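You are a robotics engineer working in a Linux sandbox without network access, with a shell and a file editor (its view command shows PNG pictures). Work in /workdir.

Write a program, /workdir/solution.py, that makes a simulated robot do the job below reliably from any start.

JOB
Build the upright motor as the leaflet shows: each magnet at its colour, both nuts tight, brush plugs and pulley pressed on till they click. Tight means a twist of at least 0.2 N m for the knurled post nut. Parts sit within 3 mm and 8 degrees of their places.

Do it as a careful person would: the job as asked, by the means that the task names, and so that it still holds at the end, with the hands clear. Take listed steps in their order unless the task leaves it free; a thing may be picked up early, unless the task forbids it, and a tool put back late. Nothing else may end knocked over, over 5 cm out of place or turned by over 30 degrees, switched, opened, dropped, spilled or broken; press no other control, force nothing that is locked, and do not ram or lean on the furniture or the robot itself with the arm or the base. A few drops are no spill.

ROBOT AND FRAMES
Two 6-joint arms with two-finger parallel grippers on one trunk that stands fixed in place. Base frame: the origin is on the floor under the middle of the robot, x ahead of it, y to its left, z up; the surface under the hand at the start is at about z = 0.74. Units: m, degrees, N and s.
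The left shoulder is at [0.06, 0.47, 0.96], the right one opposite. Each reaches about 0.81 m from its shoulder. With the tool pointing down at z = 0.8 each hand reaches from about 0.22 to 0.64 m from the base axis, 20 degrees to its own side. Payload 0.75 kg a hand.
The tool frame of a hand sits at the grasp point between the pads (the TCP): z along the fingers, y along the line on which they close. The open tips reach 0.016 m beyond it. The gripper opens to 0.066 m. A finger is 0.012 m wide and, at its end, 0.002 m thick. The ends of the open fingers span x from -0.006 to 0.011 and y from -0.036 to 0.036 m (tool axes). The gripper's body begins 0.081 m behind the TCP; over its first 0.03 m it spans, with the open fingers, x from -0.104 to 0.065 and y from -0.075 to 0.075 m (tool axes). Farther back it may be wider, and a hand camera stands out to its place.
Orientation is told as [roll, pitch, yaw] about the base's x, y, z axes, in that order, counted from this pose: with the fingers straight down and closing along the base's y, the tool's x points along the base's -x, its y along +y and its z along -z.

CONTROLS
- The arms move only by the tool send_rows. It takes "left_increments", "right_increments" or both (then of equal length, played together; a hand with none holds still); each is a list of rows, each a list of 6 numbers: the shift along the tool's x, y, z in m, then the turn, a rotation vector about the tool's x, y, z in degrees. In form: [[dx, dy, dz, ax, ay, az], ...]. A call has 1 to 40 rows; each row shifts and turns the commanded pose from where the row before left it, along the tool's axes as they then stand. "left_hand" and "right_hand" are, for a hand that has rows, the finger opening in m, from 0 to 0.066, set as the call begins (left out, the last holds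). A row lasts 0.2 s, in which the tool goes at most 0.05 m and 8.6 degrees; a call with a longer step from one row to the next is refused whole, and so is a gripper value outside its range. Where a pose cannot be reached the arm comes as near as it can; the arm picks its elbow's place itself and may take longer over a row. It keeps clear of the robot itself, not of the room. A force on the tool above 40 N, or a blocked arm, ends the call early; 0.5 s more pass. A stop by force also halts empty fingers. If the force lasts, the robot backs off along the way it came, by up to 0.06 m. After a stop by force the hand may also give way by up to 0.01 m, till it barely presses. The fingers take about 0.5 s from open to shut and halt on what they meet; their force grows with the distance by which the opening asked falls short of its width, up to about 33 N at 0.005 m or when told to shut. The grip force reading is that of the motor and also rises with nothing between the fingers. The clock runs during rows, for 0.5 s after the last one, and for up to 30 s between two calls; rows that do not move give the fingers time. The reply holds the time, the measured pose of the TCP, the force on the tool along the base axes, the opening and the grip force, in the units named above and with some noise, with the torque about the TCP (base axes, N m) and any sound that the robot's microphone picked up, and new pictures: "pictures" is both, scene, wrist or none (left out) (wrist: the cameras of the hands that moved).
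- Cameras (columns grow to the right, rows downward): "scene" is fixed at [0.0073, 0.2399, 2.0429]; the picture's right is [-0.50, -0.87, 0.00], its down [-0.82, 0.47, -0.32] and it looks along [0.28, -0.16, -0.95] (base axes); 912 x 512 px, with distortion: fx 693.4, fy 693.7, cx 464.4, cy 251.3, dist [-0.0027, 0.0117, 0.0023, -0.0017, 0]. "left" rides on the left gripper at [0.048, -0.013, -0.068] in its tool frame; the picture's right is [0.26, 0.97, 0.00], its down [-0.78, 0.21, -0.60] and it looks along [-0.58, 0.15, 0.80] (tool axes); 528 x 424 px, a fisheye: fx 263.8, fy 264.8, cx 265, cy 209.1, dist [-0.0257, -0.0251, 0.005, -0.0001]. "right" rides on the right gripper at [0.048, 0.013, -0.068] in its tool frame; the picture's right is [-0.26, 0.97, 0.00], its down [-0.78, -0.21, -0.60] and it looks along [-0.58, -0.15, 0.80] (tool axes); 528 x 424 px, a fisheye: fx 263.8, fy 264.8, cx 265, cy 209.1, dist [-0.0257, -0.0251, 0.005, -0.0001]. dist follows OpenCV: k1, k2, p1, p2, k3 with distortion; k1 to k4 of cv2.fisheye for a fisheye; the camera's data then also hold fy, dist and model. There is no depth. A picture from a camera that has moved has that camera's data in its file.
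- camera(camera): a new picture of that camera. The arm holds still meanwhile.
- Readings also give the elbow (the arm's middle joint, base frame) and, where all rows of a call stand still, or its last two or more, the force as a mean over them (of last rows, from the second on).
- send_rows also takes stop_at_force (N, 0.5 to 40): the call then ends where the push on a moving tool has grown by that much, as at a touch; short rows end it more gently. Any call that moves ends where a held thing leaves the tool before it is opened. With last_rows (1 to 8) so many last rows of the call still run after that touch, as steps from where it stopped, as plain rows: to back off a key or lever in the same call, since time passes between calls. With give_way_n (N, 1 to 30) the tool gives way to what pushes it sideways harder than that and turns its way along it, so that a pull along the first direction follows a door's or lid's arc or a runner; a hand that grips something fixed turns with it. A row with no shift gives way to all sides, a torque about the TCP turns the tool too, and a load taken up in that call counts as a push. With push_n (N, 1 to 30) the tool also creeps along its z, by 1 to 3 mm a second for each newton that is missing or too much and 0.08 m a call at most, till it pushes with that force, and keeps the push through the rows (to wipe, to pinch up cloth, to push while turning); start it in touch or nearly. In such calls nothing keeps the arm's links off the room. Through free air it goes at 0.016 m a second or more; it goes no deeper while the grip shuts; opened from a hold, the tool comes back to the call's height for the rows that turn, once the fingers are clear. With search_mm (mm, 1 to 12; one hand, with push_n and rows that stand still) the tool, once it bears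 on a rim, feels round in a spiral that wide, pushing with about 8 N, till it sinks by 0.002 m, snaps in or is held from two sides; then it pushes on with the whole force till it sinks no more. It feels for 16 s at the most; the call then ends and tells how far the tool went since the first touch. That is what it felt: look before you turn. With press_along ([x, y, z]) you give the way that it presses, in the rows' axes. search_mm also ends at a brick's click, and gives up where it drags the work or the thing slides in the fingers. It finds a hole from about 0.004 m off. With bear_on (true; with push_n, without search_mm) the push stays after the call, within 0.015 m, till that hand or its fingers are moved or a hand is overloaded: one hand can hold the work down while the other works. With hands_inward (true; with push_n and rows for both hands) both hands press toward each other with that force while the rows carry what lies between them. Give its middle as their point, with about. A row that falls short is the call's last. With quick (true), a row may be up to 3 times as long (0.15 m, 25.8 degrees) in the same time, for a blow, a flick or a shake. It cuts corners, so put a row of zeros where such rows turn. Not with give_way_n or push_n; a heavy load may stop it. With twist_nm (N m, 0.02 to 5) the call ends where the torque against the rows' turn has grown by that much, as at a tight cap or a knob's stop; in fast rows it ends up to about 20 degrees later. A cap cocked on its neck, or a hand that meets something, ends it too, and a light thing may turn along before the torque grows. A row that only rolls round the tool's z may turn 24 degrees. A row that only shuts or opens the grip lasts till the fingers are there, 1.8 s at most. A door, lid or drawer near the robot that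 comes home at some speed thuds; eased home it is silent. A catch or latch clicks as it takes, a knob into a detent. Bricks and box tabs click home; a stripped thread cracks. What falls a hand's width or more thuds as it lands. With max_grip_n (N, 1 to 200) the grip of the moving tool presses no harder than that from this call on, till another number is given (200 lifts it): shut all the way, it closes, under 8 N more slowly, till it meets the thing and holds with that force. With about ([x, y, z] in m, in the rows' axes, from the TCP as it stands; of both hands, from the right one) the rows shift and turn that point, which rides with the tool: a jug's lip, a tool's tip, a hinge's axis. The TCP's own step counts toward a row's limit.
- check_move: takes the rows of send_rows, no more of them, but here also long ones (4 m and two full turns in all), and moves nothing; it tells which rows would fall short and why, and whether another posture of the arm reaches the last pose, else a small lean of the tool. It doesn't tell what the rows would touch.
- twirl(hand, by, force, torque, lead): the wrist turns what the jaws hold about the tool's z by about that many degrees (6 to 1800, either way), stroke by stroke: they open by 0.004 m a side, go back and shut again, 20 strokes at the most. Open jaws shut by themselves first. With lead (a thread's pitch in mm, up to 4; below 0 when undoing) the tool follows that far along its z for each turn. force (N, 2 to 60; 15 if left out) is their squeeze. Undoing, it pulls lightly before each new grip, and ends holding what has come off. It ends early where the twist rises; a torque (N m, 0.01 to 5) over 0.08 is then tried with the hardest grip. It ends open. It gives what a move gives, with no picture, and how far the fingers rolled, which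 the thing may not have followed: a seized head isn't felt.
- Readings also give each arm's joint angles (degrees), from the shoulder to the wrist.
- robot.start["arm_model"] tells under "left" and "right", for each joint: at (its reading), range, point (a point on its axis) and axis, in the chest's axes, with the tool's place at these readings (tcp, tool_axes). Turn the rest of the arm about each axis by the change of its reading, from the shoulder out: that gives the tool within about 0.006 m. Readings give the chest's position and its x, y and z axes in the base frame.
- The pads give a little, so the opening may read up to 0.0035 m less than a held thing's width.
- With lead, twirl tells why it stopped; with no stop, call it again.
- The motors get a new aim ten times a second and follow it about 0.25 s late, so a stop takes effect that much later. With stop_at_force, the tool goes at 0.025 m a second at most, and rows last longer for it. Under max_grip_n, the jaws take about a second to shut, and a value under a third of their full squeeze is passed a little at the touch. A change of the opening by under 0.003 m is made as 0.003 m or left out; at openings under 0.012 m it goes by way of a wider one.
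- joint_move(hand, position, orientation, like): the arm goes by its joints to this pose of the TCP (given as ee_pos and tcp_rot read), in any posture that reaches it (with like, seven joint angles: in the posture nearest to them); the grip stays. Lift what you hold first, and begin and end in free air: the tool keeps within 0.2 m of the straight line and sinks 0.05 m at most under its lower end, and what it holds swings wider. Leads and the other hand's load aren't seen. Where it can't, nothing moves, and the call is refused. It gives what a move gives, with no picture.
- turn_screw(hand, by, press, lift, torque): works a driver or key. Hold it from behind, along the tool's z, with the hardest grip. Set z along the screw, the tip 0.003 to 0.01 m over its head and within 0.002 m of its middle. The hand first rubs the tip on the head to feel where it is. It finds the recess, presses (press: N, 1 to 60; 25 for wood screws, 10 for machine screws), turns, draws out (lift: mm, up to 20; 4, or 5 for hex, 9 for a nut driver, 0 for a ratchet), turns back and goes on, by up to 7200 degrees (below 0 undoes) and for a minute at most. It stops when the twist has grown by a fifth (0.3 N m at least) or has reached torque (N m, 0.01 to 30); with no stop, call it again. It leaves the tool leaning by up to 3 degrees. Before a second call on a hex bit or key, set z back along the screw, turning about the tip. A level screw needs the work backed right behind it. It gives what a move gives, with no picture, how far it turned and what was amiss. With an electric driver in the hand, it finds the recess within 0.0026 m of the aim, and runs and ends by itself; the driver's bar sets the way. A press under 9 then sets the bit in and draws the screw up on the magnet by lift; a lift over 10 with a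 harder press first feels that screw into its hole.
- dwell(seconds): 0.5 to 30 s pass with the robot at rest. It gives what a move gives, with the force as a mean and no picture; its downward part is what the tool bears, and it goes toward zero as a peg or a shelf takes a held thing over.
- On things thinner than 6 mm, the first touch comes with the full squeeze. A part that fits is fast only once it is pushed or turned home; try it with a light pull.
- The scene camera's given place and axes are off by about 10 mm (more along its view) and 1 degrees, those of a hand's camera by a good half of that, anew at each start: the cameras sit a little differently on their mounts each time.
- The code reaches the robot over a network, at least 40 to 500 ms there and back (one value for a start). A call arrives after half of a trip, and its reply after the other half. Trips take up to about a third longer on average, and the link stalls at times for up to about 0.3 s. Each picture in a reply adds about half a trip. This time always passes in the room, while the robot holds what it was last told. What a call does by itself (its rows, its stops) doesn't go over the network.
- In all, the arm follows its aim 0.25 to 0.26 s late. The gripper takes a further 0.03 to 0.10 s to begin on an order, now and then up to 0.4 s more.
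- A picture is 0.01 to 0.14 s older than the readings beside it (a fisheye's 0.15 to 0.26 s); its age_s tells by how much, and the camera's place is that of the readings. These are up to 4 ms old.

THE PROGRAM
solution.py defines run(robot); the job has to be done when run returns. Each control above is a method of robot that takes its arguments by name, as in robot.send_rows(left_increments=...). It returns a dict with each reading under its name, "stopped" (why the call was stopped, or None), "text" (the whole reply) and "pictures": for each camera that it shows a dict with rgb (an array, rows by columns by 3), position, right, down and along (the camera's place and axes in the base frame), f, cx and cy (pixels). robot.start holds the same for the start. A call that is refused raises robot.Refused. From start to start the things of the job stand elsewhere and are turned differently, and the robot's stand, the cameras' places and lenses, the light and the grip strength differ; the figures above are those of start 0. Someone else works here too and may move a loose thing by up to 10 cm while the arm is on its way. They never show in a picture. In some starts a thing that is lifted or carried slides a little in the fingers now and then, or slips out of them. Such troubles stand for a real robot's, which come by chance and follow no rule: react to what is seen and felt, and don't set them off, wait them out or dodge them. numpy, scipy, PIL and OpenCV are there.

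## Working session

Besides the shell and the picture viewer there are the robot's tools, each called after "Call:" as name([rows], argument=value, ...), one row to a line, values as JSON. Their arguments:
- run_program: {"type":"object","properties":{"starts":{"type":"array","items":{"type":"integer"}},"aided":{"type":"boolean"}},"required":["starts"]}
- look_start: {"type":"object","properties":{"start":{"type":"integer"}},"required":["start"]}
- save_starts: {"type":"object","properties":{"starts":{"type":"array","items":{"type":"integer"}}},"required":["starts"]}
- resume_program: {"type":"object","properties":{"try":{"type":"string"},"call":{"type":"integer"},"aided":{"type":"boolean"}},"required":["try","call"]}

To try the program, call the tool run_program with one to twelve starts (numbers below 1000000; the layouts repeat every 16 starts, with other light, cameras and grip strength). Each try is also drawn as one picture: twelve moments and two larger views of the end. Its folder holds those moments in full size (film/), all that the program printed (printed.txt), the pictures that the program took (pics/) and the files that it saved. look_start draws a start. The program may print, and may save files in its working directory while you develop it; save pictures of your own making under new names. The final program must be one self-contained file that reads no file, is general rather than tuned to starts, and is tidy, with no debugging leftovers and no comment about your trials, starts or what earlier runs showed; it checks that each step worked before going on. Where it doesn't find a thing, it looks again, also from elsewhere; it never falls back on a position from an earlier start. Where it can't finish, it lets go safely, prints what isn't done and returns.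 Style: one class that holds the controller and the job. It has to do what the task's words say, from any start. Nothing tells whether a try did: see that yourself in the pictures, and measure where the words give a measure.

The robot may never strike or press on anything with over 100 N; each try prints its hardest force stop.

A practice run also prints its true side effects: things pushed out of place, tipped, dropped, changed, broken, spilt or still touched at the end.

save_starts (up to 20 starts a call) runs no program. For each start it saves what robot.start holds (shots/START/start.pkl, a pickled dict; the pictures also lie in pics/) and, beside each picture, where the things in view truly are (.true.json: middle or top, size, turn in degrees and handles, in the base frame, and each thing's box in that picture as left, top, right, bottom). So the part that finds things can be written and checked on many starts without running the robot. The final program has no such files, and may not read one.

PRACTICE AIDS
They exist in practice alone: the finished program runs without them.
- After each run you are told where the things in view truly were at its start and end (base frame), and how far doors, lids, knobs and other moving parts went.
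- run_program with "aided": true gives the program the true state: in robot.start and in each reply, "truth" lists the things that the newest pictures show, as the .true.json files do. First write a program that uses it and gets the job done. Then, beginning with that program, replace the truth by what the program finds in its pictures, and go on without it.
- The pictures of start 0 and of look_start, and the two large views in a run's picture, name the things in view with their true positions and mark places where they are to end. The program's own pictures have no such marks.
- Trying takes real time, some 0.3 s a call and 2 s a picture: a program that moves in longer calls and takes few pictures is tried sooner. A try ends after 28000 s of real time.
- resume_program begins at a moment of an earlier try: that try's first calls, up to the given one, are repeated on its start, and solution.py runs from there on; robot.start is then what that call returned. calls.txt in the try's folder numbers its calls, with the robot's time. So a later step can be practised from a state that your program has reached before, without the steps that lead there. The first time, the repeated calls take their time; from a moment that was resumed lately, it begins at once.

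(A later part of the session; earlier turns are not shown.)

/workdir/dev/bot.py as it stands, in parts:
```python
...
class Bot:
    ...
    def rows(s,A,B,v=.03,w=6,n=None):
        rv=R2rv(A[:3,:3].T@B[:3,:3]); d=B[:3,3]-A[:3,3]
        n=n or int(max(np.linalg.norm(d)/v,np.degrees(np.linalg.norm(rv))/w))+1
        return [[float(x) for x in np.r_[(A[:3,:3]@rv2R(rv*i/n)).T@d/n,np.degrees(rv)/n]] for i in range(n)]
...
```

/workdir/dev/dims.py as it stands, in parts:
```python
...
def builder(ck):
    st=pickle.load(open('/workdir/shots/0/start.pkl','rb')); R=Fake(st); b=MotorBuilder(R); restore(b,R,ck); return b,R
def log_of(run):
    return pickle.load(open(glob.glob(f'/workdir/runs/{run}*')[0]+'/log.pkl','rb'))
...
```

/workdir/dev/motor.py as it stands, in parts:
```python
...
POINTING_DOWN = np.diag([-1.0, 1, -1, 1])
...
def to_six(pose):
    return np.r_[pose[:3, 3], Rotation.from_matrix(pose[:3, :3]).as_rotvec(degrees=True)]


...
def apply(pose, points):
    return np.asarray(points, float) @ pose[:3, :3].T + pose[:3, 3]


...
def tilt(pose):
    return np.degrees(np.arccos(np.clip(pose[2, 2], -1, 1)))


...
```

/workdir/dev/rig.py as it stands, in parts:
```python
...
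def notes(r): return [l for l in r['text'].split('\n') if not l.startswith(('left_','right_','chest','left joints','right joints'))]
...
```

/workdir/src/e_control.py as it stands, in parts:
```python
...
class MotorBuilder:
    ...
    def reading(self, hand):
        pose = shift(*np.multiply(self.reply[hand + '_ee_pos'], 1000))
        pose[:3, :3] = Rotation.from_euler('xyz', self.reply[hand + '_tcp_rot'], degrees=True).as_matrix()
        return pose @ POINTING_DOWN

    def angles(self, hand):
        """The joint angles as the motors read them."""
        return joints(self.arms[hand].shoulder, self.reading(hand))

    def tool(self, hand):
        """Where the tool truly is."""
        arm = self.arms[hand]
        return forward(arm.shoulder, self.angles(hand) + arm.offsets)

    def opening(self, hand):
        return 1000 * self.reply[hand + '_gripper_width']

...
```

```bash
cd /workdir && sed 's/np.float64//g' runs/026_start0/debug.txt | awk '/left nut ------/{f=1} /right nut ---/{f=0} f' | grep -v ' foot sup' | cut -c1-260
```

```text
241 # left nut ------
241 route left nut [('l', (0.1)), ('l', (0.3))]
243 rest sup 0.91 n 132 [-0.18 -0.49 -1.3   0.    0.    0.  ]
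245 rest sup 0.86 n 139 [ 0.19  0.04  0.69  0.    0.   -0.  ]
246 at grasp [ 0.65  0.18  0.53 -0.14  0.06  0.  ]
247 shut 23.3 33.0
249 held sup 0.81 n 126 [-0.57  0.66  0.43 -0.81  0.26  0.06]
254 held sup 0.82 n 127 [ 0.17 -0.02 -0.21  0.22  0.08  0.07]
255 held sup 0.83 n 127 [-0.03 -0.    0.06  0.03 -0.02  0.03]
256 peck 92.04 [0. 0.] [ 0.72 -0.64 -3.89] [1.1, -2.5, 4.4]
257 lower 86 [ 0.59 -0.44  1.99] [1.1, -2.5, 5.3]
260 placed sup 0.89 n 143 [0.89 0.09 4.87 0.72 0.04 0.  ]
260 # [('knurled p', [400.0, 106.0, 835.0], -60.0, 0)]
checkpoint left nut call 260
265 # q [-48.54  35.17  79.31   2.76  63.61  -0.36]
277 centred 3 [-2.08  2.47 -2.81]
277 # stroke 0 [('knurled p', [400.0, 106.0, 835.0], -60.0, 0), ('motor foo', [400.0, 60.0, 786.0], -90.0, 0)]
278 placed sup 0.72 n 148 [-0.34  0.81  5.41  0.46 -0.25  0.  ]
279 # True (-0.08, 139.9) 24.5 8.1 []
282 centred 1 [-0.29 -0.41 -0.56]
282 # stroke 1 [('knurled p', [400.0, 106.0, 835.0], 21.0, 0), ('motor foo', [400.0, 60.0, 786.0], -90.0, 0)]
283 placed sup 0.72 n 149 [-0.23  0.69  4.88  0.64 -0.75  0.  ]
284 # True (-0.098, 139.5) 23.8 8.4 []
287 centred 1 [-0.62 -0.29 -0.42]
287 # stroke 2 [('knurled p', [400.0, 106.0, 834.0], 101.0, 0), ('motor foo', [400.0, 60.0, 786.0], -90.0, 0)]
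288 placed sup 0.73 n 148 [-0.45  0.81  3.65  0.38 -0.41 -0.  ]
289 # True (-0.105, 139.7) 23.8 6.2 []
298 centred 3 [-0.34 -0.12  0.58]
298 # stroke 3 [('knurled p', [400.0, 106.0, 833.0], -173.0, 0), ('motor foo', [400.0, 60.0, 786.0], -90.0, 0)]
299 placed sup 0.78 n 148 [-0.97  1.45  2.13  1.59  0.32  0.  ]
300 # True (-0.101, 139.5) 23.8 6.5 []
303 centred 1 [-0.59 -0.66  0.35]
303 # stroke 4 [('knurled p', [400.0, 106.0, 832.0], -83.0, 0), ('motor foo', [400.0, 60.0, 786.0], -90.0, 0)]
304 placed sup 0.74 n 149 [-0.21  0.57  2.48 -0.39 -0.18  0.  ]
305 # True (-0.126, 139.4) 23.8 6.7 []
311 centred 2 [-0.85 -0.05  0.02]
311 # stroke 5 [('knurled p', [400.0, 106.0, 832.0], 7.0, 0), ('motor foo', [400.0, 60.0, 786.0], -90.0, 0)]
312 placed sup 0.78 n 148 [-0.59  1.2   0.86  1.82 -0.53 -0.  ]
313 # True (-0.107, 140.2) 23.8 7.4 []
322 centred 3 [-0.16 -0.56 -0.24]
322 # stroke 6 [('knurled p', [400.0, 107.0, 831.0], 95.0, 0), ('motor foo', [400.0, 61.0, 786.0], -90.0, 0)]
323 placed sup 0.79 n 147 [-0.57  0.72  0.67  0.1  -0.14 -0.  ]
324 # True (-0.078, 139.5) 23.8 6.1 []
327 centred 1 [-0.62 -0.73  0.08]
327 # stroke 7 [('knurled p', [399.0, 107.0, 830.0], -173.0, 0), ('motor foo', [400.0, 61.0, 786.0], -90.0, 0)]
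328 placed sup 0.74 n 148 [-0.21  0.19  0.44 -0.9   0.32  0.  ]
329 # False (0.108, 116.1) 24.0 5.3 ['stopped in row 26 (left hand): the torque grew by the amount asked; the commanded pose is now the measured one']
332 centred 1 [0.17 0.6  0.08]
332 # tighten 0 [('knurled p', [399.0, 107.0, 829.0], -56.0, 0), ('motor foo', [399.0, 61.0, 786.0], -90.0, 0)]
334 # loaded [-1.0, 1.5, 10.2] (0.119, -20.3) [ 0.07 45.87 92.5 ]
335 # False (0.157, 5.0) [-0.4, 0.2, 1.4] [-0.56 46.42 91.13] ['stopped in row 18 (left hand): the torque grew by the amount asked; the commanded pose is now the measured one']
336 # unloaded (0.089, 5.0)
342 centred 2 [ 0.1  -0.06 -0.81]
342 # done [('knurled p', [399.0, 107.0, 829.0], -65.0, 0), ('motor foo', [399.0, 61.0, 786.0], -90.0, 0)]
checkpoint left nut tight call 343
```

```bash
cd /workdir && sed 's/np.float64//g; s/stopped in row//; s/the commanded pose is now the measured one//; s/knurled p/nut/g' runs/026_start0/debug.txt | awk '/right nut ------/{f=1} f' | grep -v -e ' foot sup' -e centred -e placed -e '# True' -e 'stroke [1-6]' -e ' rest ' | cut -c1-200
```

```text
343 # right nut ------
343 route right nut [('r', (0.5)), ('r', (1.0))]
350 at grasp [ 1.25 -0.49  0.37  0.27  0.18 -0.37]
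351 shut 23.3 32.8
353 held sup 0.80 n 124 [-1.41 -1.25  0.27  0.05 -0.85 -0.17]
359 held sup 0.80 n 124 [ 0.01  0.05  0.01 -0.26  0.44  0.06]
360 held sup 0.80 n 122 [-0.21 -0.07  0.27  0.16 -0.4  -0.38]
361 peck 92.41 [0. 0.] [ 1.22  0.65 -2.35] [1.1, 2.5, 0.8]
362 lower 86 [0.38 0.09 2.05] [1.1, 4.1, 8.5]
365 # [('nut', [399.0, 107.0, 829.0], -65.0, 0), ('nut', [400.0, 15.0, 835.0], 105.0, 0)]
checkpoint right nut call 365
372 # q [-54.64  51.97  48.31   2.35  78.52  -0.41]
384 # stroke 0 [('nut', [399.0, 107.0, 829.0], -65.0, 0), ('nut', [400.0, 15.0, 835.0], 105.0, 0), ('motor foo', [399.0, 61.0, 786.0], -90.0, 0)]
458 # stroke 7 [('nut', [399.0, 106.0, 829.0], -68.0, 0), ('nut', [395.0, 14.0, 830.0], 1.0, 0), ('motor foo', [397.0, 60.0, 786.0], -92.0, 0)]
472 # stroke 8 [('nut', [399.0, 106.0, 829.0], -68.0, 0), ('nut', [394.0, 14.0, 829.0], 107.0, 0), ('motor foo', [396.0, 60.0, 786.0], -93.0, 0)]
474 # False (-0.019, 111.6) 12.7 2.5 [' 26 (left hand): the held thing left the tool; ']
486 # tighten 0 [('nut', [395.0, 102.0, 829.0], -69.0, 0), ('nut', [390.0, 10.0, 829.0], 106.0, 0), ('motor foo', [392.0, 56.0, 786.0], -94.0, 0)]
488 # loaded [-2.0, 2.3, 7.3] (-0.048, -19.6) [ -1.11 -45.55  92.06]
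490 # unloaded (0.034, 25.3)
502 # tighten 1 [('nut', [395.0, 102.0, 829.0], -69.0, 0), ('nut', [390.0, 10.0, 829.0], 94.0, 0), ('motor foo', [393.0, 56.0, 786.0], -93.0, 0)]
504 # loaded [7.2, -10.3, 9.9] (-0.145, -19.4) [ -0.51 -46.23  90.1 ]
506 # unloaded (0.038, 25.6)
515 # tighten 2 [('nut', [394.0, 101.0, 829.0], -68.0, 0), ('nut', [390.0, 9.0, 829.0], 93.0, 0), ('motor foo', [392.0, 55.0, 786.0], -93.0, 0)]
517 # loaded [-2.2, 4.5, 10.0] (-0.081, -18.5) [ -1.33 -45.75  92.61]
519 # unloaded (-0.064, 26.4)
528 # tighten 3 [('nut', [389.0, 98.0, 829.0], -64.0, 0), ('nut', [390.0, 6.0, 829.0], 94.0, 0), ('motor foo', [390.0, 52.0, 786.0], -89.0, 0)]
530 # loaded [1.8, -2.4, 12.5] (-0.166, -18.5) [ -0.31 -46.32  91.68]
532 # unloaded (-0.017, 26.3)
544 # done [('nut', [385.0, 95.0, 829.0], -62.0, 0), ('nut', [390.0, 4.0, 829.0], 94.0, 0), ('motor foo', [388.0, 50.0, 786.0], -86.0, 0)]
checkpoint right nut tight call 545
545 # left plug ------
545 route left plug [('l', (2.6)), ('l', (8.9))]
552 at grasp [-0.97 -0.17 -0.99  0.26 -0.36  0.38]
553 shut 11.5 32.9
555 held sup 0.88 n 47 [-0.55 -0.53 -0.46 -0.09  1.06 -0.18]
562 held sup 0.96 n 41 [-3.65  0.5   5.57  0.37 -5.36  0.88]
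567 unsettled [ 2.28 -0.62  0.61 -0.28 -0.05  1.76]
568 held sup 0.88 n 49 [ 0.06  0.03  0.04 -0.24  0.65 -0.57]
569 peck 83.04 [0. 0.] [-1.95  1.41 -6.8 ] [-1.6, 0.4, 2.9]
570 lower 63.4 [ 0.72 -3.11  4.4 ] [-1.9, -1.7, 3.6]
571 press 5 False [ 0.59 11.17 85.35] [-2.3, 2.3, 10.3] [0.1, 0.15, 0.03]
572 press 10 False [ 0.68 11.17 85.36] [-3.1, 1.5, 14.2] [-0.07, 0.19, -0.06]
573 press 15 False [ 0.92 11.12 85.14] [-3.1, 2.4, 23.1] [0.06, 0.37, -0.05]
574 press 20 False [ 1.01 11.25 85.08] [-2.4, 0.2, 25.3] [0.0, 0.4, -0.07]
575 press 25 False [ 1.23 11.11 84.76] [-4.1, 2.1, 33.5] [0.17, 0.6, -0.15]
579 # [('black bru', [386.0, 65.0, 823.0], 121.0, 0)]
checkpoint left plug call 579
588 press 5 False [-0.96 13.91 98.79] [-1.4, 1.2, 8.7] [-0.06, -0.07, 0.01]
589 press 10 False [-0.89 13.89 98.7 ] [3.6, -4.6, 15.4] [0.14, 0.06, -0.03]
590 press 15 False [-0.92 13.97 98.61] [4.1, -3.2, 17.1] [0.06, 0.17, -0.04]
591 press 20 False [-1.02 13.97 98.62] [1.9, -2.8, 20.4] [-0.23, -0.07, 0.06]
592 press 25 False [-1.08 14.02 98.66] [3.1, -4.1, 23.6] [-0.26, -0.09, 0.07]
593 press 30 False [-1.05 14.04 98.54] [6.6, -6.9, 29.2] [-0.07, 0.15, -0.02]
594 press 35 False [-1.09 13.98 98.47] [7.1, -7.8, 33.6] [-0.12, -0.11, 0.1]
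595 press 40 False [-1.14 14.08 98.49] [7.8, -7.4, 36.0] [-0.32, -0.08, 0.0]
598 # tips False
599 # [('black bru', [386.0, 65.0, 822.0], 122.0, 0), ('motor foo', [388.0, 50.0, 786.0], -86.0, 0)]
599 # right plug ------
599 route right plug [('r', (2.2)), ('r', (5.3))]
609 unsettled [ 2.37 -0.52 -3.21  0.15  0.27 -0.11]
609 at grasp [ 2.22  0.06 -3.08  0.24  0.48 -0.13]
610 shut 11.5 33.2
612 held sup 0.87 n 86 [ 0.42  3.31 -0.49 -0.17  0.16  0.21]
619 unsettled [ 0.65  1.17  0.51  0.05 -0.32  0.72]
620 held sup 0.73 n 86 [-0.09 -0.24  0.4  -0.21  1.59  0.55]
625 unsettled [-0.17  1.22 -0.15 -0.26  0.65 -1.41]
626 held sup 0.83 n 90 [ 0.08  0.02  0.15  0.08  0.31 -0.2 ]
627 peck 83.16 [0. 0.] [ 0.08  0.53 -4.24] [0.0, -0.8, 2.3]
628 lower 63.4 [0.39 1.3  5.74] [-3.4, -5.6, 8.7]
631 # [('black bru', [386.0, 65.0, 822.0], 122.0, 0), ('black bru', [388.0, 36.0, 823.0], -98.0, 0)]
checkpoint right plug call 631
641 press 5 False [ -0.07 -14.75  98.79] [2.6, -5.0, 11.4] [0.05, 0.1, -0.03]
642 press 10 False [ -0.27 -14.81  97.6 ] [-2.2, 4.0, 14.1] [0.01, 0.0, -0.05]
643 press 15 False [ -0.23 -14.82  97.58] [4.5, -5.5, 19.6] [0.16, 0.17, -0.05]
644 press 20 False [ -0.11 -14.95  97.55] [4.5, -6.9, 24.9] [0.26, 0.06, 0.04]
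645 press 25 False [ -0.1  -14.85  97.45] [4.1, -4.5, 30.8] [0.23, 0.12, 0.01]
646 press 30 False [ -0.13 -14.86  97.47] [-0.4, 1.0, 32.9] [0.1, 0.04, 0.0]
647 press 35 False [ -0.23 -14.86  97.37] [-2.1, 4.3, 34.5] [-0.01, 0.01, -0.01]
648 stopped  3 (left hand): the force on the tool passed its limit at 42 N (the readings are from after the stop); 
648 press 40 False [  0.95 -13.67  97.86] [-2.4, 4.4, -0.3] [-0.05, -0.05, -0.01]
651 # tips False
652 # [('black bru', [386.0, 65.0, 822.0], 122.0, 0), ('black bru', [388.0, 36.0, 822.0], -99.0, 0), ('motor foo', [388.0, 50.0, 786.0], -86.0, 0)]
652 # pulley ------
652 route pulley [('r', (0.8)), ('r', (0.6))]
664 unsettled [-0.69  0.5  -2.26  0.65  0.04 -0.25]
664 at grasp [-0.65 -0.62 -2.48  1.34 -0.4   0.26]
665 shut 26.2 32.9
667 held sup 0.86 n 168 [-4.25  4.72  2.24  0.17  1.66 -0.68]
673 held sup 0.80 n 171 [ 1.76  0.13  3.97  0.05  0.19 -0.11]
673 shaft sup 0.74 n 89 [ 0.01  0.02 -0.   -1.07  0.09 -0.  ]
675 held sup 0.81 n 170 [ 0.08  0.07 -0.16 -0.16  0.2   0.09]
675 shaft sup 0.75 n 118 [-0.01  0.03 -0.01 -0.95 -0.15  0.  ]
676 peck 112.62 [0. 0.] [-0.09  0.87 -3.55] [0.7, 2.3, 2.1]
677 lower 96.5 [0.88 2.54 4.93] [3.1, 3.5, 8.9]
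678 press 5 False [ -0.07   2.74 101.84] [3.2, 3.8, 12.2] [-0.12, 0.13, -0.06]
679 press 10 False [ -0.89   2.26 101.76] [2.3, 2.2, 15.9] [0.06, -0.04, -0.1]
680 press 15 False [ -1.2    1.77 101.78] [0.5, -1.6, 20.3] [0.19, 0.02, -0.06]
681 press 20 False [ -0.78   1.44 101.07] [2.3, 2.8, 21.6] [0.21, -0.17, -0.1]
682 press 25 False [ -0.87   1.33 100.86] [7.4, 10.0, 25.4] [0.19, 0.02, -0.1]
686 # [('yellow dr', [387.0, 50.0, 846.0], -57.0, 0)]
checkpoint pulley call 686
698 press 5 False [ -0.23  -1.11 112.82] [2.6, -4.4, 10.6] [0.14, 0.14, -0.1]
699 press 10 False [ -0.34  -0.97 112.73] [1.7, -2.2, 15.0] [0.13, 0.14, -0.02]
700 press 15 False [ -0.55  -0.78 112.74] [-0.7, 0.2, 17.9] [-0.04, 0.1, -0.03]
701 press 20 False [ -0.48  -0.83 112.67] [-4.2, 5.3, 22.1] [-0.03, 0.12, -0.02]
702 press 25 False [ -0.25  -1.15 112.54] [3.0, -3.1, 30.4] [0.16, 0.19, -0.01]
703 press 30 False [ -0.39  -1.07 112.56] [0.2, -0.4, 33.0] [0.1, 0.22, 0.0]
704 press 35 False [ -0.38  -1.07 112.46] [0.8, -1.0, 36.7] [0.11, 0.06, 0.05]
705 stopped  3 (left hand): the force on the tool passed its limit at 42 N (the readings are from after the stop); 
705 press 40 False [ -0.26  -1.05 112.94] [-0.3, 0.8, 1.9] [-0.01, -0.01, 0.0]
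708 # tips False
709 # [('yellow dr', [388.0, 50.0, 846.0], -57.0, 0), ('motor foo', [388.0, 50.0, 786.0], -86.0, 0)]
```

```bash
cd /workdir && sed 's/np.float64//g; s/stopped in row//; s/the commanded pose is now the measured one//; s/knurled p/nut/g' runs/026_start6/debug.txt | awk '/left plug ------/{f=1} f' | grep -v -e ' foot sup' -e centred  -e '# True' | cut -c1-170 | awk '!/peck/ || (++n%4==1)'; grep -e tighten -e done -e False runs/026_start6/debug.txt | cut -c1-150
```

```text
418 # left plug ------
418 route left plug [('r', (3.9)), ('r', (4.4))]
421 rest sup 0.83 n 109 [-1.36  0.25 -0.12  0.   -0.   -0.03]
423 rest sup 0.78 n 92 [-0.2   0.18 -1.06 -0.    0.    0.3 ]
425 stopped  17 (right hand): the force on the tool passed its limit at 48 N (the readings are from after the stop); 
427 unsettled [ 4.99 -0.26 -4.8  -2.14  4.29 14.98]
427 at grasp [ 3.23 -3.04 -0.67  0.04  1.14  2.63]
428 shut 0.0 26.1
429 # MISHAP the left plug slipped out of the fingers
429 # right plug ------
429 route right plug [('r', (2.6)), ('r', (5.4))]
432 rest sup 0.82 n 111 [-1.21  0.1  -0.13 -0.   -0.    0.19]
435 rest sup 0.82 n 115 [-0.24  0.11 -1.11  0.    0.    0.34]
439 unsettled [ 0.46  0.44 -1.87 -0.71 -0.25  0.56]
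439 at grasp [ 0.5  -0.36 -1.91 -0.13  0.24  0.2 ]
440 shut 11.4 33.3
442 held sup 0.87 n 88 [-0.27 -0.33  0.49  0.21 -0.61 -0.49]
449 held sup 0.81 n 87 [-0.22 -0.08  0.82 -0.36  1.59  0.79]
454 unsettled [-1.91 -0.6   0.36  0.17 -0.34 -0.56]
455 held sup 0.87 n 82 [-0.53 -0.23  0.84 -0.06  0.86  0.27]
456 peck 83.07 [0. 0.] [ 0.19  0.35 -0.85] [-3.4, -3.4, 5.8]
460 peck 83.07 [-0.6  0. ] [-0.69  0.02 -0.7 ] [-0.2, -1.0, 4.9]
464 peck 83.07 [0.6 1.5] [ 1.    0.79 -1.09] [-1.3, -1.1, 5.1]
467 held sup 0.90 n 60 [-1.68 -0.67  3.71 -0.43 -5.09  0.  ]
470 peck 83.07 [-0.3 -0.6] [ 1.33 -0.48  8.76] [1.7, 0.8, 3.1]
474 peck 83.07 [ 0.  -0.3] [ 0.72 -0.94  8.19] [-0.5, 0.5, 2.9]
479 held sup 0.82 n 87 [ 0.8   0.61 -3.36  0.07  6.   -0.29]
480 peck 83.07 [0. 0.] [ 3.6   0.33 11.77] [1.1, 0.0, 2.0]
484 peck 83.07 [-0.3  0. ] [-1.46 -1.78  9.09] [-2.6, -1.9, 2.1]
488 peck 83.07 [-0.3  0. ] [-0.31 -0.65 10.86] [0.7, -0.1, 3.4]
491 held sup 0.85 n 87 [ 0.01  0.02  0.    0.08 -0.1  -0.21]
494 peck 83.07 [0. 0.] [ 1.5   0.26 12.68] [-0.4, 0.3, 2.6]
498 peck 83.07 [0. 0.] [ 0.54  1.09 12.48] [0.7, -0.6, 2.6]
503 held sup 0.85 n 86 [ 0.09  0.05 -0.13  0.02  0.01 -0.11]
503 # MISHAP the right plug does not go in
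505 # pulley ------
505 route pulley [('r', (0.6)), ('r', (0.4))]
507 rest sup 0.71 n 200 [-1.35  0.18 -0.31 -0.   -0.   -0.  ]
512 rest sup 0.69 n 202 [-0.09  0.32 -0.97 -0.   -0.    0.  ]
516 unsettled [-0.99 -0.58 -1.67  0.63 -0.39  0.1 ]
516 at grasp [ 1.16  2.21 -1.59 -0.18 -0.01  0.1 ]
517 shut 27.0 33.1
519 held sup 0.71 n 175 [-1.29  1.75  0.65 -0.77  1.92  0.13]
524 held sup 0.65 n 177 [-0.13  0.03  0.48 -1.27 -3.24  0.39]
524 shaft sup 0.75 n 113 [-0.13  0.07  0.02 -0.23 -0.18 -0.  ]
527 held sup 0.65 n 175 [ 0.06  0.06  0.02 -0.28 -0.59  0.05]
527 shaft sup 0.64 n 105 [-0.03  0.05  0.03 -0.36 -0.35 -0.  ]
528 peck 112.48 [0. 0.] [ 0.55  0.75 -2.93] [0.8, 0.6, 2.2]
529 lower 96.5 [1.2  1.49 2.78] [0.7, 1.2, 3.8]
530 press 5 False [  0.49   2.61 100.17] [5.0, 5.1, 13.2] [-0.08, 0.08, 0.07]
531 press 10 False [  0.22   2.27 100.19] [3.4, 2.6, 15.9] [0.0, 0.0, 0.05]
532 press 15 False [ 0.11  0.96 99.61] [2.8, 4.0, 19.6] [-0.03, 0.04, 0.05]
533 press 20 False [ 0.2   0.96 98.81] [2.4, 2.8, 22.4] [-0.06, -0.07, 0.04]
534 press 25 False [ 0.2   0.86 98.61] [2.3, 2.7, 22.7] [0.15, -0.13, 0.04]
538 placed sup 0.59 n 193 [ 1.71 -0.62 -1.46 -1.11 -1.28 -0.  ]
538 # [('yellow dr', [399.0, 10.0, 846.0], 180.0, 0)]
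checkpoint pulley call 538
543 placed sup 0.77 n 195 [-0.32 -0.25 -0.82  0.02  0.18 -0.  ]
547 press 5 False [ -0.24  -0.7  113.33] [-1.1, 0.7, 11.6] [0.06, 0.12, -0.03]
548 press 10 False [ -1.24   0.39 113.25] [-2.9, 4.2, 15.5] [0.0, 0.1, -0.04]
549 press 15 False [ -1.24   0.29 113.15] [-1.6, 3.9, 19.9] [0.11, 0.08, 0.0]
550 press 20 False [ -1.24   0.29 113.15] [-0.5, 1.9, 26.0] [0.03, 0.16, -0.01]
551 press 25 False [ -1.37   0.4  113.07] [0.0, 2.3, 29.2] [-0.03, 0.18, 0.02]
552 press 30 False [ -1.37   0.4  113.07] [2.4, -3.1, 34.9] [0.12, 0.27, 0.01]
553 stopped  3 (left hand): the force on the tool passed its limit at 40 N (the readings are from after the stop); 
553 press 35 False [ -1.37   0.5  113.46] [-1.7, 2.1, 1.4] [0.01, -0.03, 0.0]
556 # tips False
557 # [('yellow dr', [399.0, 10.0, 846.0], 180.0, 0), ('motor foo', [399.0, 10.0, 786.0], -90.0, 0)]
289 # False (0.137, 117.2) 24.299999999999997 7.1 ['stopped in row 26 (left hand): the torque grew by the amount asked; the commanded pose is now the 
292 # tighten 0 [('knurled p', [399.0, 57.0, 829.0], -146.0, 0), ('motor foo', [400.0, 11.0, 786.0], -90.0, 0)]
295 # False (0.036, 5.8) [0.3, 0.2, 0.0] [-0.59 46.48 91.14] ['stopped in row 19 (left hand): the torque grew by the amount asked; the commanded pose 
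299 # done [('knurled p', [399.0, 57.0, 829.0], -156.0, 0), ('motor foo', [400.0, 11.0, 786.0], -90.0, 0)]
407 # False (0.087, 134.8) 23.900000000000002 7.7 ['stopped in row 27 (right hand): the torque grew by the amount asked; the commanded pose is now the
410 # tighten 0 [('knurled p', [399.0, 56.0, 829.0], -156.0, 0), ('knurled p', [399.0, -36.0, 829.0], -5.0, 0), ('motor foo', [399.0, 10.0, 786.0], -9
413 # False (0.107, -2.1) [-3.7, -5.2, -0.3] [  0.11 -46.2   92.35] ['stopped in row 14 (right hand): the torque grew by the amount asked; the command
417 # done [('knurled p', [399.0, 56.0, 829.0], -156.0, 0), ('knurled p', [399.0, -36.0, 829.0], -16.0, 0), ('motor foo', [399.0, 10.0, 786.0], -90.0,
530 press 5 False [  0.49   2.61 100.17] [5.0, 5.1, 13.2] [-0.08, 0.08, 0.07]
531 press 10 False [  0.22   2.27 100.19] [3.4, 2.6, 15.9] [0.0, 0.0, 0.05]
532 press 15 False [ 0.11  0.96 99.61] [2.8, 4.0, 19.6] [-0.03, 0.04, 0.05]
533 press 20 False [ 0.2   0.96 98.81] [2.4, 2.8, 22.4] [-0.06, -0.07, 0.04]
534 press 25 False [ 0.2   0.86 98.61] [2.3, 2.7, 22.7] [0.15, -0.13, 0.04]
547 press 5 False [ -0.24  -0.7  113.33] [-1.1, 0.7, 11.6] [0.06, 0.12, -0.03]
548 press 10 False [ -1.24   0.39 113.25] [-2.9, 4.2, 15.5] [0.0, 0.1, -0.04]
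549 press 15 False [ -1.24   0.29 113.15] [-1.6, 3.9, 19.9] [0.11, 0.08, 0.0]
550 press 20 False [ -1.24   0.29 113.15] [-0.5, 1.9, 26.0] [0.03, 0.16, -0.01]
551 press 25 False [ -1.37   0.4  113.07] [0.0, 2.3, 29.2] [-0.03, 0.18, 0.02]
552 press 30 False [ -1.37   0.4  113.07] [2.4, -3.1, 34.9] [0.12, 0.27, 0.01]
553 press 35 False [ -1.37   0.5  113.46] [-1.7, 2.1, 1.4] [0.01, -0.03, 0.0]
556 # tips False
```

```bash
cd /workdir && cat > /tmp/l.py <<'E'
from dims import *
import re,collections
for run in ('026_start0','026_start6'):
    L=log_of(run); C=collections.defaultdict(list)
    for n,l in enumerate(L[1:],1):
        for line in notes(l['r']):
            C[re.sub(r'-?[\d.]+','#',line)[:150]].append(n)
        for k in l['r']:
            if not k.startswith(('left','right','chest')): C['key '+k].append(n)
    for k,v in C.items(): print(len(v),v[:8],k)
    if run.endswith('0'):
        b,R=builder('/workdir/runs/026_start0/ck_cal.pkl')
        for n in range(57,75):
            l=L[n]; b.reply=l['r']; rows=np.array(l['kw']['left_increments'])
            print(n,len(rows),(rows[:,:3].sum(0)*1e3).round(1),b.reading('left')[:3,3],l['r']['left_wrist_force'],l['r']['time_s'],[k for k in l['kw'] if 'incr' not in k])
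E
./py /tmp/l.py
```

```text
712 [1, 2, 3, 4, 5, 6, 7, 8] time_s: #
712 [1, 2, 3, 4, 5, 6, 7, 8] key stopped
712 [1, 2, 3, 4, 5, 6, 7, 8] key text
712 [1, 2, 3, 4, 5, 6, 7, 8] key time_s
712 [1, 2, 3, 4, 5, 6, 7, 8] key truth
712 [1, 2, 3, 4, 5, 6, 7, 8] key pictures
2 [130, 474] stopped in row # (left hand): the held thing left the tool; the commanded pose is now the measured one
1 [130] key stopped in row 5 (left hand)
2 [329, 335] stopped in row # (left hand): the torque grew by the amount asked; the commanded pose is now the measured one
2 [329, 474] key stopped in row 26 (left hand)
1 [335] key stopped in row 18 (left hand)
3 [588, 642, 681] heard: snap
3 [588, 642, 681] key heard
65 [648, 649, 650, 651, 652, 653, 654, 655] stops so far: #, the hardest at # N
2 [648, 705] stopped in row # (left hand): the force on the tool passed its limit at # N (the readings are from after the stop); the commanded pose is now the meas
65 [648, 649, 650, 651, 652, 653, 654, 655] key stops so far
2 [648, 705] key stopped in row 3 (left hand)
57 9 [-1.   0.5 -0.8] [399.6  48.7 797. ] [-1.4, 3.0, 0.5] 137.7 ['give_way_n']
58 1 [0. 0. 0.] [399.9  48.5 795.7] [2.6, -2.8, 0.3] 138.6 ['pictures']
59 9 [0.5 0.1 8.4] [400.7  47.3 790.8] [0.9, -1.4, 0.6] 142.1 ['give_way_n']
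60 9 [1.1 0.2 0. ] [399.8  49.5 790.6] [-0.2, 1.1, 0.7] 144.6 ['give_way_n']
61 9 [-0.3  0.3  0. ] [400.5  49.3 790.1] [0.2, 0.3, 1.1] 147.1 ['give_way_n']
62 9 [-0.5 -0.1  0. ] [400.5  49.5 789.9] [-0.6, 0.2, 0.3] 149.7 ['give_way_n']
63 9 [-0.8  0.   0. ] [402.   47.7 792.2] [0.3, 0.7, 5.0] 152.2 ['give_way_n']
64 9 [ 2.1 -0.9 -0.1] [399.3  48.9 791.1] [0.6, -0.7, 0.1] 154.8 ['give_way_n']
65 9 [0.8 0.4 0. ] [397.8  51.3 790.5] [-1.7, 0.0, 4.0] 157.3 ['give_way_n']
66 9 [-0.9  0.6  0. ] [399.   50.2 790. ] [-0.7, 1.9, 2.6] 159.8 ['give_way_n']
67 9 [-1.5  0.4  0.1] [400.8  48.8 789.7] [0.3, -1.3, 2.0] 162.3 ['give_way_n']
68 9 [-0.3 -0.4 -0.1] [400.6  48.9 790. ] [-0.2, 1.3, 0.8] 164.9 ['give_way_n']
69 4 [ -0.8   0.9 -16.9] [397.   53.5 790.3] [1.8, -2.3, -5.5] 166.4 []
70 1 [0. 0. 0.] [397.1  53.4 790.6] [1.6, -2.7, -4.5] 167.3 ['pictures']
71 9 [-2.7  0.4  3.6] [402.4  46.  803.7] [-0.9, 1.0, 0.8] 170.8 ['give_way_n']
72 9 [ 2.7 -0.4 -0.2] [400.4  49.  803.6] [0.1, 0.9, 0.8] 173.3 ['give_way_n']
73 9 [ 0.9 -0.1  0. ] [400.1  49.3 804. ] [0.4, -0.4, 0.6] 175.8 ['give_way_n']
74 9 [ 0.9 -0.1  0. ] [399.4  49.9 803.5] [-0.4, 0.9, 0.4] 178.3 ['give_way_n']
560 [1, 2, 3, 4, 5, 6, 7, 8] time_s: #
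560 [1, 2, 3, 4, 5, 6, 7, 8] key stopped
560 [1, 2, 3, 4, 5, 6, 7, 8] key text
560 [1, 2, 3, 4, 5, 6, 7, 8] key time_s
560 [1, 2, 3, 4, 5, 6, 7, 8] key truth
560 [1, 2, 3, 4, 5, 6, 7, 8] key pictures
2 [289, 295] stopped in row # (left hand): the torque grew by the amount asked; the commanded pose is now the measured one
1 [289] key stopped in row 26 (left hand)
1 [295] key stopped in row 19 (left hand)
2 [407, 413] stopped in row # (right hand): the torque grew by the amount asked; the commanded pose is now the measured one
1 [407] key stopped in row 27 (right hand)
1 [413] key stopped in row 14 (right hand)
136 [425, 426, 427, 428, 429, 430, 431, 432] stops so far: #, the hardest at # N
1 [425] stopped in row # (right hand): the force on the tool passed its limit at # N (the readings are from after the stop); the commanded pose is now the mea
136 [425, 426, 427, 428, 429, 430, 431, 432] key stops so far
1 [425] key stopped in row 17 (right hand)
1 [533] heard: snap
1 [533] key heard
1 [553] stopped in row # (left hand): the force on the tool passed its limit at # N (the readings are from after the stop); the commanded pose is now the meas
1 [553] key stopped in row 3 (left hand)
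```

```bash
cd /workdir && sed 's/np.float64//g' runs/026_start0/debug.txt | awk '$1>=366 && $1<=505' | grep -e ' foot sup' -e centred -e placed -e '# True' | awk '{ if ($2=="foot") {if (++n%3==0) print $1,$2,$4,$6,$7,$8,$9,$10,$11,$12,$13} else print}' | cut -c1-90 | paste - - | column -t -s$'\t'; ./show 026_start0 0385_pl 0459_pl 0473_pl 0486_foot 0502_foot 0528_foot 0562_held 0667_held
```

```text
bash: column: command not found
```

View /workdir/v/a.png

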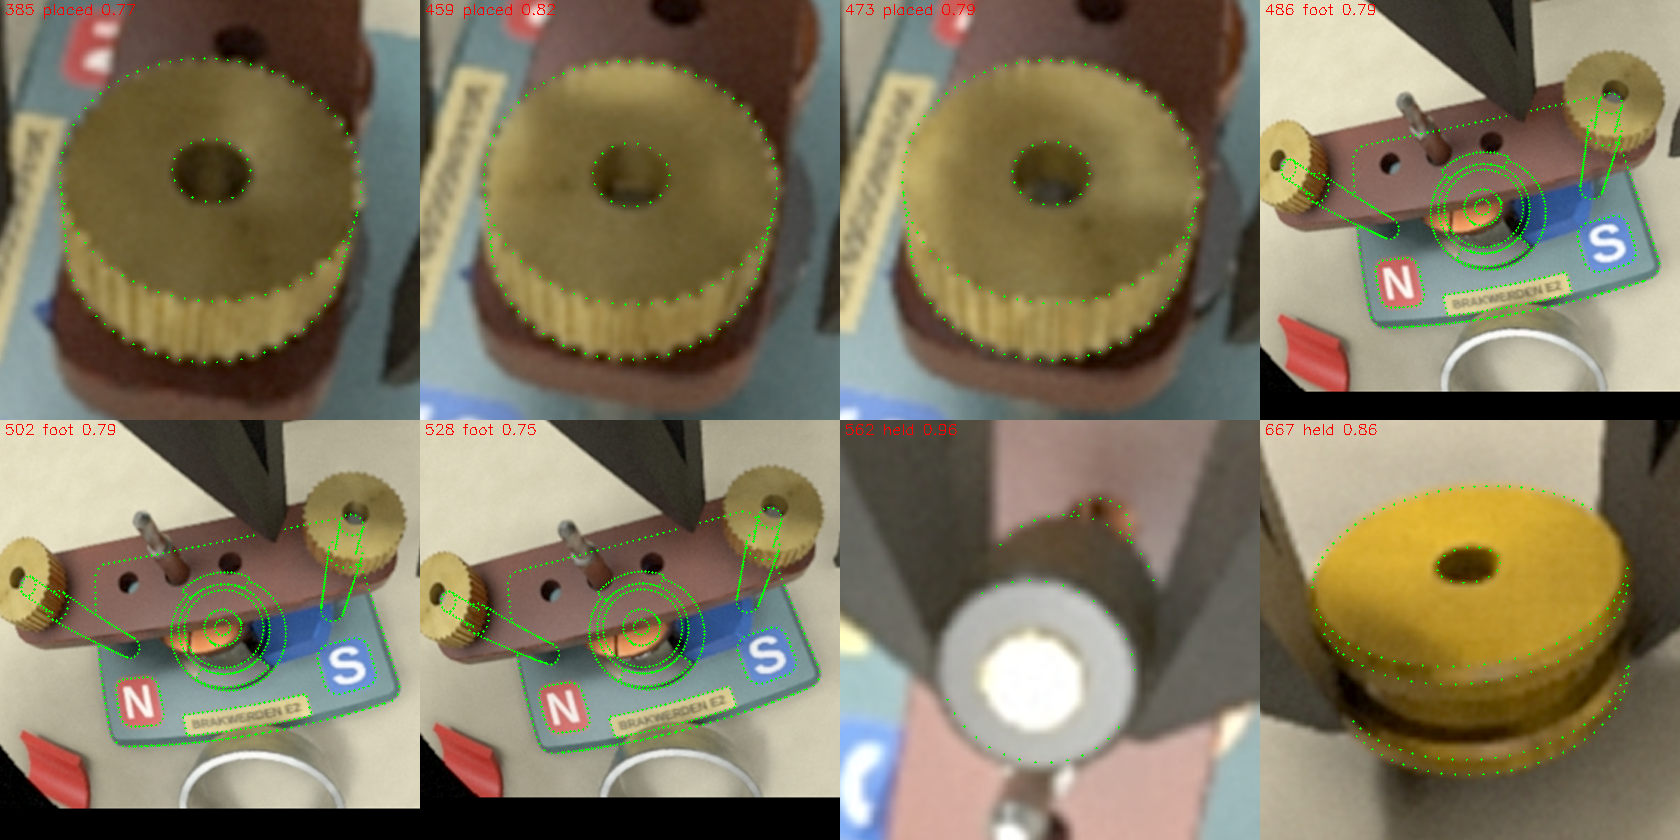

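```bash
cd /workdir && cat > /tmp/l.py <<'E'
from dims import *
for run,ck,h,rng in (('026_start0','right nut','left',range(436,492)),):
    L=log_of(run); b,R=builder(f'/workdir/runs/{run}/ck_{ck}.pkl'); a=b.arms[h]; print(a.offsets,to_six(a.mount))
    for n in rng:
        l=L[n]; b.reply=l['r']; rows=np.array(l['kw'][h+'_increments'])
        if l['kw'].get('pictures'): continue
        t=b.tool(h); T=[x for x in l['r']['truth'] if 'nut' in x['name'] and abs(x['centre'][1]-.012)<.012]
        print(n,len(rows),(rows[:,:3].sum(0)*1e3).round(1),round(rows[:,5].sum()),'at',(apply(t,[0,0,14])-[0,0,b.table]).round(1),'tilt',round(tilt(t@POINTING_DOWN),1),'q5',round(b.angles(h)[5]),'w',round(b.opening(h),1),l['r'][h+'_wrist_force'],T[0]['centre'] if T else '')
E
./py /tmp/l.py; grep placed runs/026_start0/debug.txt | sed -n '16,26p'
```

```text
[ 0.9  -0.66  0.45 -2.7   1.76  0.36] [ 51.49  -7.26 -68.82 -30.54 -24.1   72.19]
438 27 [0. 0. 0.] 280 at [393.1  12.4  89.7] tilt 0.6 q5 139 w 24.0 [2.6, -5.4, 0.2] [0.397, 0.014, 0.831]
439 1 [-1.2  0.3 -2.2] 0 at [390.3  15.5  91.8] tilt 1.8 q5 139 w 35.8 [-3.6, 3.4, -0.7] [0.397, 0.014, 0.831]
440 14 [0. 0. 0.] -280 at [388.7  15.   90.8] tilt 2.0 q5 -140 w 35.8 [-3.9, 6.6, 0.5] [0.397, 0.014, 0.831]
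442 1 [ 0.8 -1.  -1.1] 0 at [389.1  14.4  91. ] tilt 1.7 q5 -140 w 35.8 [-4.0, 5.4, -1.3] [0.397, 0.014, 0.831]
443 1 [0. 0. 0.] 1 at [390.4  12.4  92.5] tilt 1.2 q5 -140 w 35.8 [1.4, -2.5, 0.6] [0.397, 0.014, 0.831]
446 27 [0. 0. 0.] 280 at [387.4  12.6  92.3] tilt 1.8 q5 140 w 24.0 [-5.2, 6.8, 0.0] [0.395, 0.014, 0.83]
447 1 [ 2.1 -0.6 -0.2] 0 at [390.3  12.   92.4] tilt 1.2 q5 140 w 36.0 [-1.5, 2.2, -0.1] [0.395, 0.014, 0.83]
448 14 [0. 0. 0.] -281 at [390.4  12.4  91.4] tilt 1.1 q5 -139 w 36.0 [1.8, -1.9, -0.5] [0.395, 0.014, 0.83]
450 1 [-0.2  1.5 -1.1] 0 at [388.7  13.2  91.3] tilt 1.6 q5 -140 w 36.0 [1.1, -1.5, -0.4] [0.395, 0.014, 0.83]
451 1 [0. 0. 0.] 1 at [389.5  12.1  91.6] tilt 1.3 q5 -140 w 36.0 [4.3, -7.5, 0.2] [0.395, 0.014, 0.83]
453 1 [ 0.   0.6 -0.8] 0 at [388.2  13.8  90.5] tilt 1.7 q5 -140 w 36.0 [-0.3, 0.5, -1.7] [0.395, 0.014, 0.83]
454 1 [0. 0. 0.] -1 at [387.7  14.   90.6] tilt 1.8 q5 -140 w 36.0 [0.5, -0.4, -1.2] [0.395, 0.014, 0.83]
456 1 [ 0.9 -0.6 -1.3] 0 at [387.7  14.3  92.3] tilt 1.9 q5 -140 w 36.0 [-3.8, 6.4, -1.0] [0.395, 0.014, 0.83]
457 1 [0. 0. 0.] 1 at [388.2  13.7  93.8] tilt 1.8 q5 -140 w 36.0 [-4.1, 6.3, -1.7] [0.395, 0.014, 0.83]
460 27 [0. 0. 0.] 280 at [390.5  11.5  94.7] tilt 1.3 q5 140 w 24.0 [-4.8, 6.0, 0.0] [0.394, 0.014, 0.829]
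461 1 [-1.5 -0.1  1.3] 0 at [389.8  12.5  90.8] tilt 1.5 q5 140 w 36.0 [6.1, -8.7, 0.3] [0.394, 0.014, 0.829]
462 14 [0. 0. 0.] -281 at [388.5  11.8  94.5] tilt 1.8 q5 -139 w 36.0 [-3.0, 4.4, -0.1] [0.394, 0.014, 0.829]
464 1 [0.  0.8 1.8] 0 at [389.2  11.5  95.4] tilt 1.7 q5 -140 w 36.0 [-1.9, 3.4, 1.0] [0.394, 0.014, 0.829]
465 1 [0. 0. 0.] 1 at [389.2  10.1  93.8] tilt 1.5 q5 -140 w 36.0 [4.3, -6.7, 1.0] [0.394, 0.014, 0.829]
467 1 [-1.1  1.3  0.6] 0 at [387.1  12.8  90.2] tilt 2.1 q5 -140 w 36.0 [5.0, -8.7, 0.2] [0.394, 0.014, 0.829]
468 1 [0. 0. 0.] -1 at [386.7  13.9  91.1] tilt 2.4 q5 -140 w 36.0 [1.2, 0.8, 0.2] [0.394, 0.014, 0.829]
470 1 [ 0.6 -0.1 -1.2] 0 at [387.   13.6  91.1] tilt 2.2 q5 -140 w 36.0 [-1.4, 1.6, -0.2] [0.394, 0.014, 0.829]
471 1 [0. 0. 0.] 1 at [386.1  13.7  91.4] tilt 2.5 q5 -140 w 36.0 [-3.0, 3.8, -0.9] [0.394, 0.014, 0.829]
474 27 [0. 0. 0.] 280 at [395.4  15.   92.9] tilt 1.1 q5 112 w 12.7 [-1.7, 2.7, -3.3] [0.388, 0.013, 0.829]
475 1 [-5.5  0.5 -0.2] 0 at [389.6  14.8  93.8] tilt 2.7 q5 112 w 36.2 [-4.1, 4.5, -0.5] [0.388, 0.013, 0.829]
476 7 [0. 0. 0.] -132 at [386.7  13.5  93. ] tilt 3.0 q5 -20 w 36.5 [-6.9, 7.1, -0.5] [0.39, 0.01, 0.829]
478 1 [ 0.1 -3.7  0.2] 0 at [386.1  10.7  93.7] tilt 3.1 q5 -20 w 36.2 [-2.5, 3.7, -0.3] [0.39, 0.01, 0.829]
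479 1 [0. 0. 0.] 1 at [386.5   8.9  93.4] tilt 3.2 q5 -19 w 36.2 [3.3, -7.0, 0.2] [0.39, 0.01, 0.829]
481 1 [ 1.8 -1.3  0.4] 0 at [385.1   9.   93. ] tilt 3.6 q5 -19 w 36.2 [1.9, -3.6, 0.5] [0.39, 0.01, 0.829]
482 1 [0. 0. 0.] -1 at [384.5   9.1  92.9] tilt 3.7 q5 -20 w 36.2 [3.4, -4.0, -0.1] [0.39, 0.01, 0.829]
484 1 [ 0.5 -0.6 -0.5] 0 at [382.5  10.5  91.5] tilt 4.2 q5 -20 w 36.2 [-1.0, 1.6, -0.5] [0.39, 0.01, 0.829]
485 1 [0. 0. 0.] 1 at [382.2  11.7  92.5] tilt 4.3 q5 -20 w 36.2 [-6.3, 7.6, -0.9] [0.39, 0.01, 0.829]
487 4 [0. 0. 0.] 0 at [382.3   9.6  92.4] tilt 4.2 q5 -20 w 23.3 [2.7, -5.8, 1.1] [0.39, 0.01, 0.829]
488 3 [ 6.7  2.8 19.2] 0 at [382.3   9.6  92.3] tilt 4.2 q5 -20 w 23.3 [-2.0, 2.3, 7.3] [0.39, 0.01, 0.829]
489 30 [0. 0. 0.] 45 at [382.1  16.8  90.1] tilt 4.8 q5 25 w 20.6 [1.0, -0.6, 14.5] [0.39, 0.01, 0.829]
490 2 [ -6.    2.4 -19.5] -1 at [382.1  16.9  90.4] tilt 5.0 q5 25 w 20.6 [-12.0, 16.7, -0.2] [0.39, 0.01, 0.829]
491 1 [-5.2 -0.1 -1.7] 0 at [387.2   6.1  96. ] tilt 4.3 q5 25 w 35.5 [-1.0, 2.8, 0.2] [0.39, 0.01, 0.829]
390 placed sup 0.84 n 149 [ 0.69 -0.05  4.95 -0.8  -0.08  0.  ]
404 placed sup 0.85 n 149 [ 0.53 -0.08  4.24 -1.3   0.14 -0.  ]
415 placed sup 0.83 n 148 [ 0.64 -0.    3.33 -0.55  0.31 -0.  ]
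423 placed sup 0.84 n 149 [ 0.49  0.12  2.8  -0.71  0.34  0.  ]
437 placed sup 0.84 n 149 [ 0.52 -0.1   2.27 -0.66  0.68 -0.  ]
445 placed sup 0.81 n 149 [ 0.3  -0.18  1.7  -0.99  0.63  0.  ]
459 placed sup 0.82 n 148 [ 0.61 -0.07  0.63 -0.53  0.58 -0.  ]
473 placed sup 0.79 n 148 [ 0.39 -0.03  0.09 -0.57  0.7  -0.  ]
579 placed sup 0.84 n 72 [ 1.21  0.26  2.05  0.24 -0.72 -0.  ]
581 placed sup 0.75 n 78 [ 0.43  0.49  2.18 -0.53 -0.53 -0.  ]
631 placed sup 0.78 n 47 [ 3.14 -0.27  0.24  0.99  3.18  0.  ]
```

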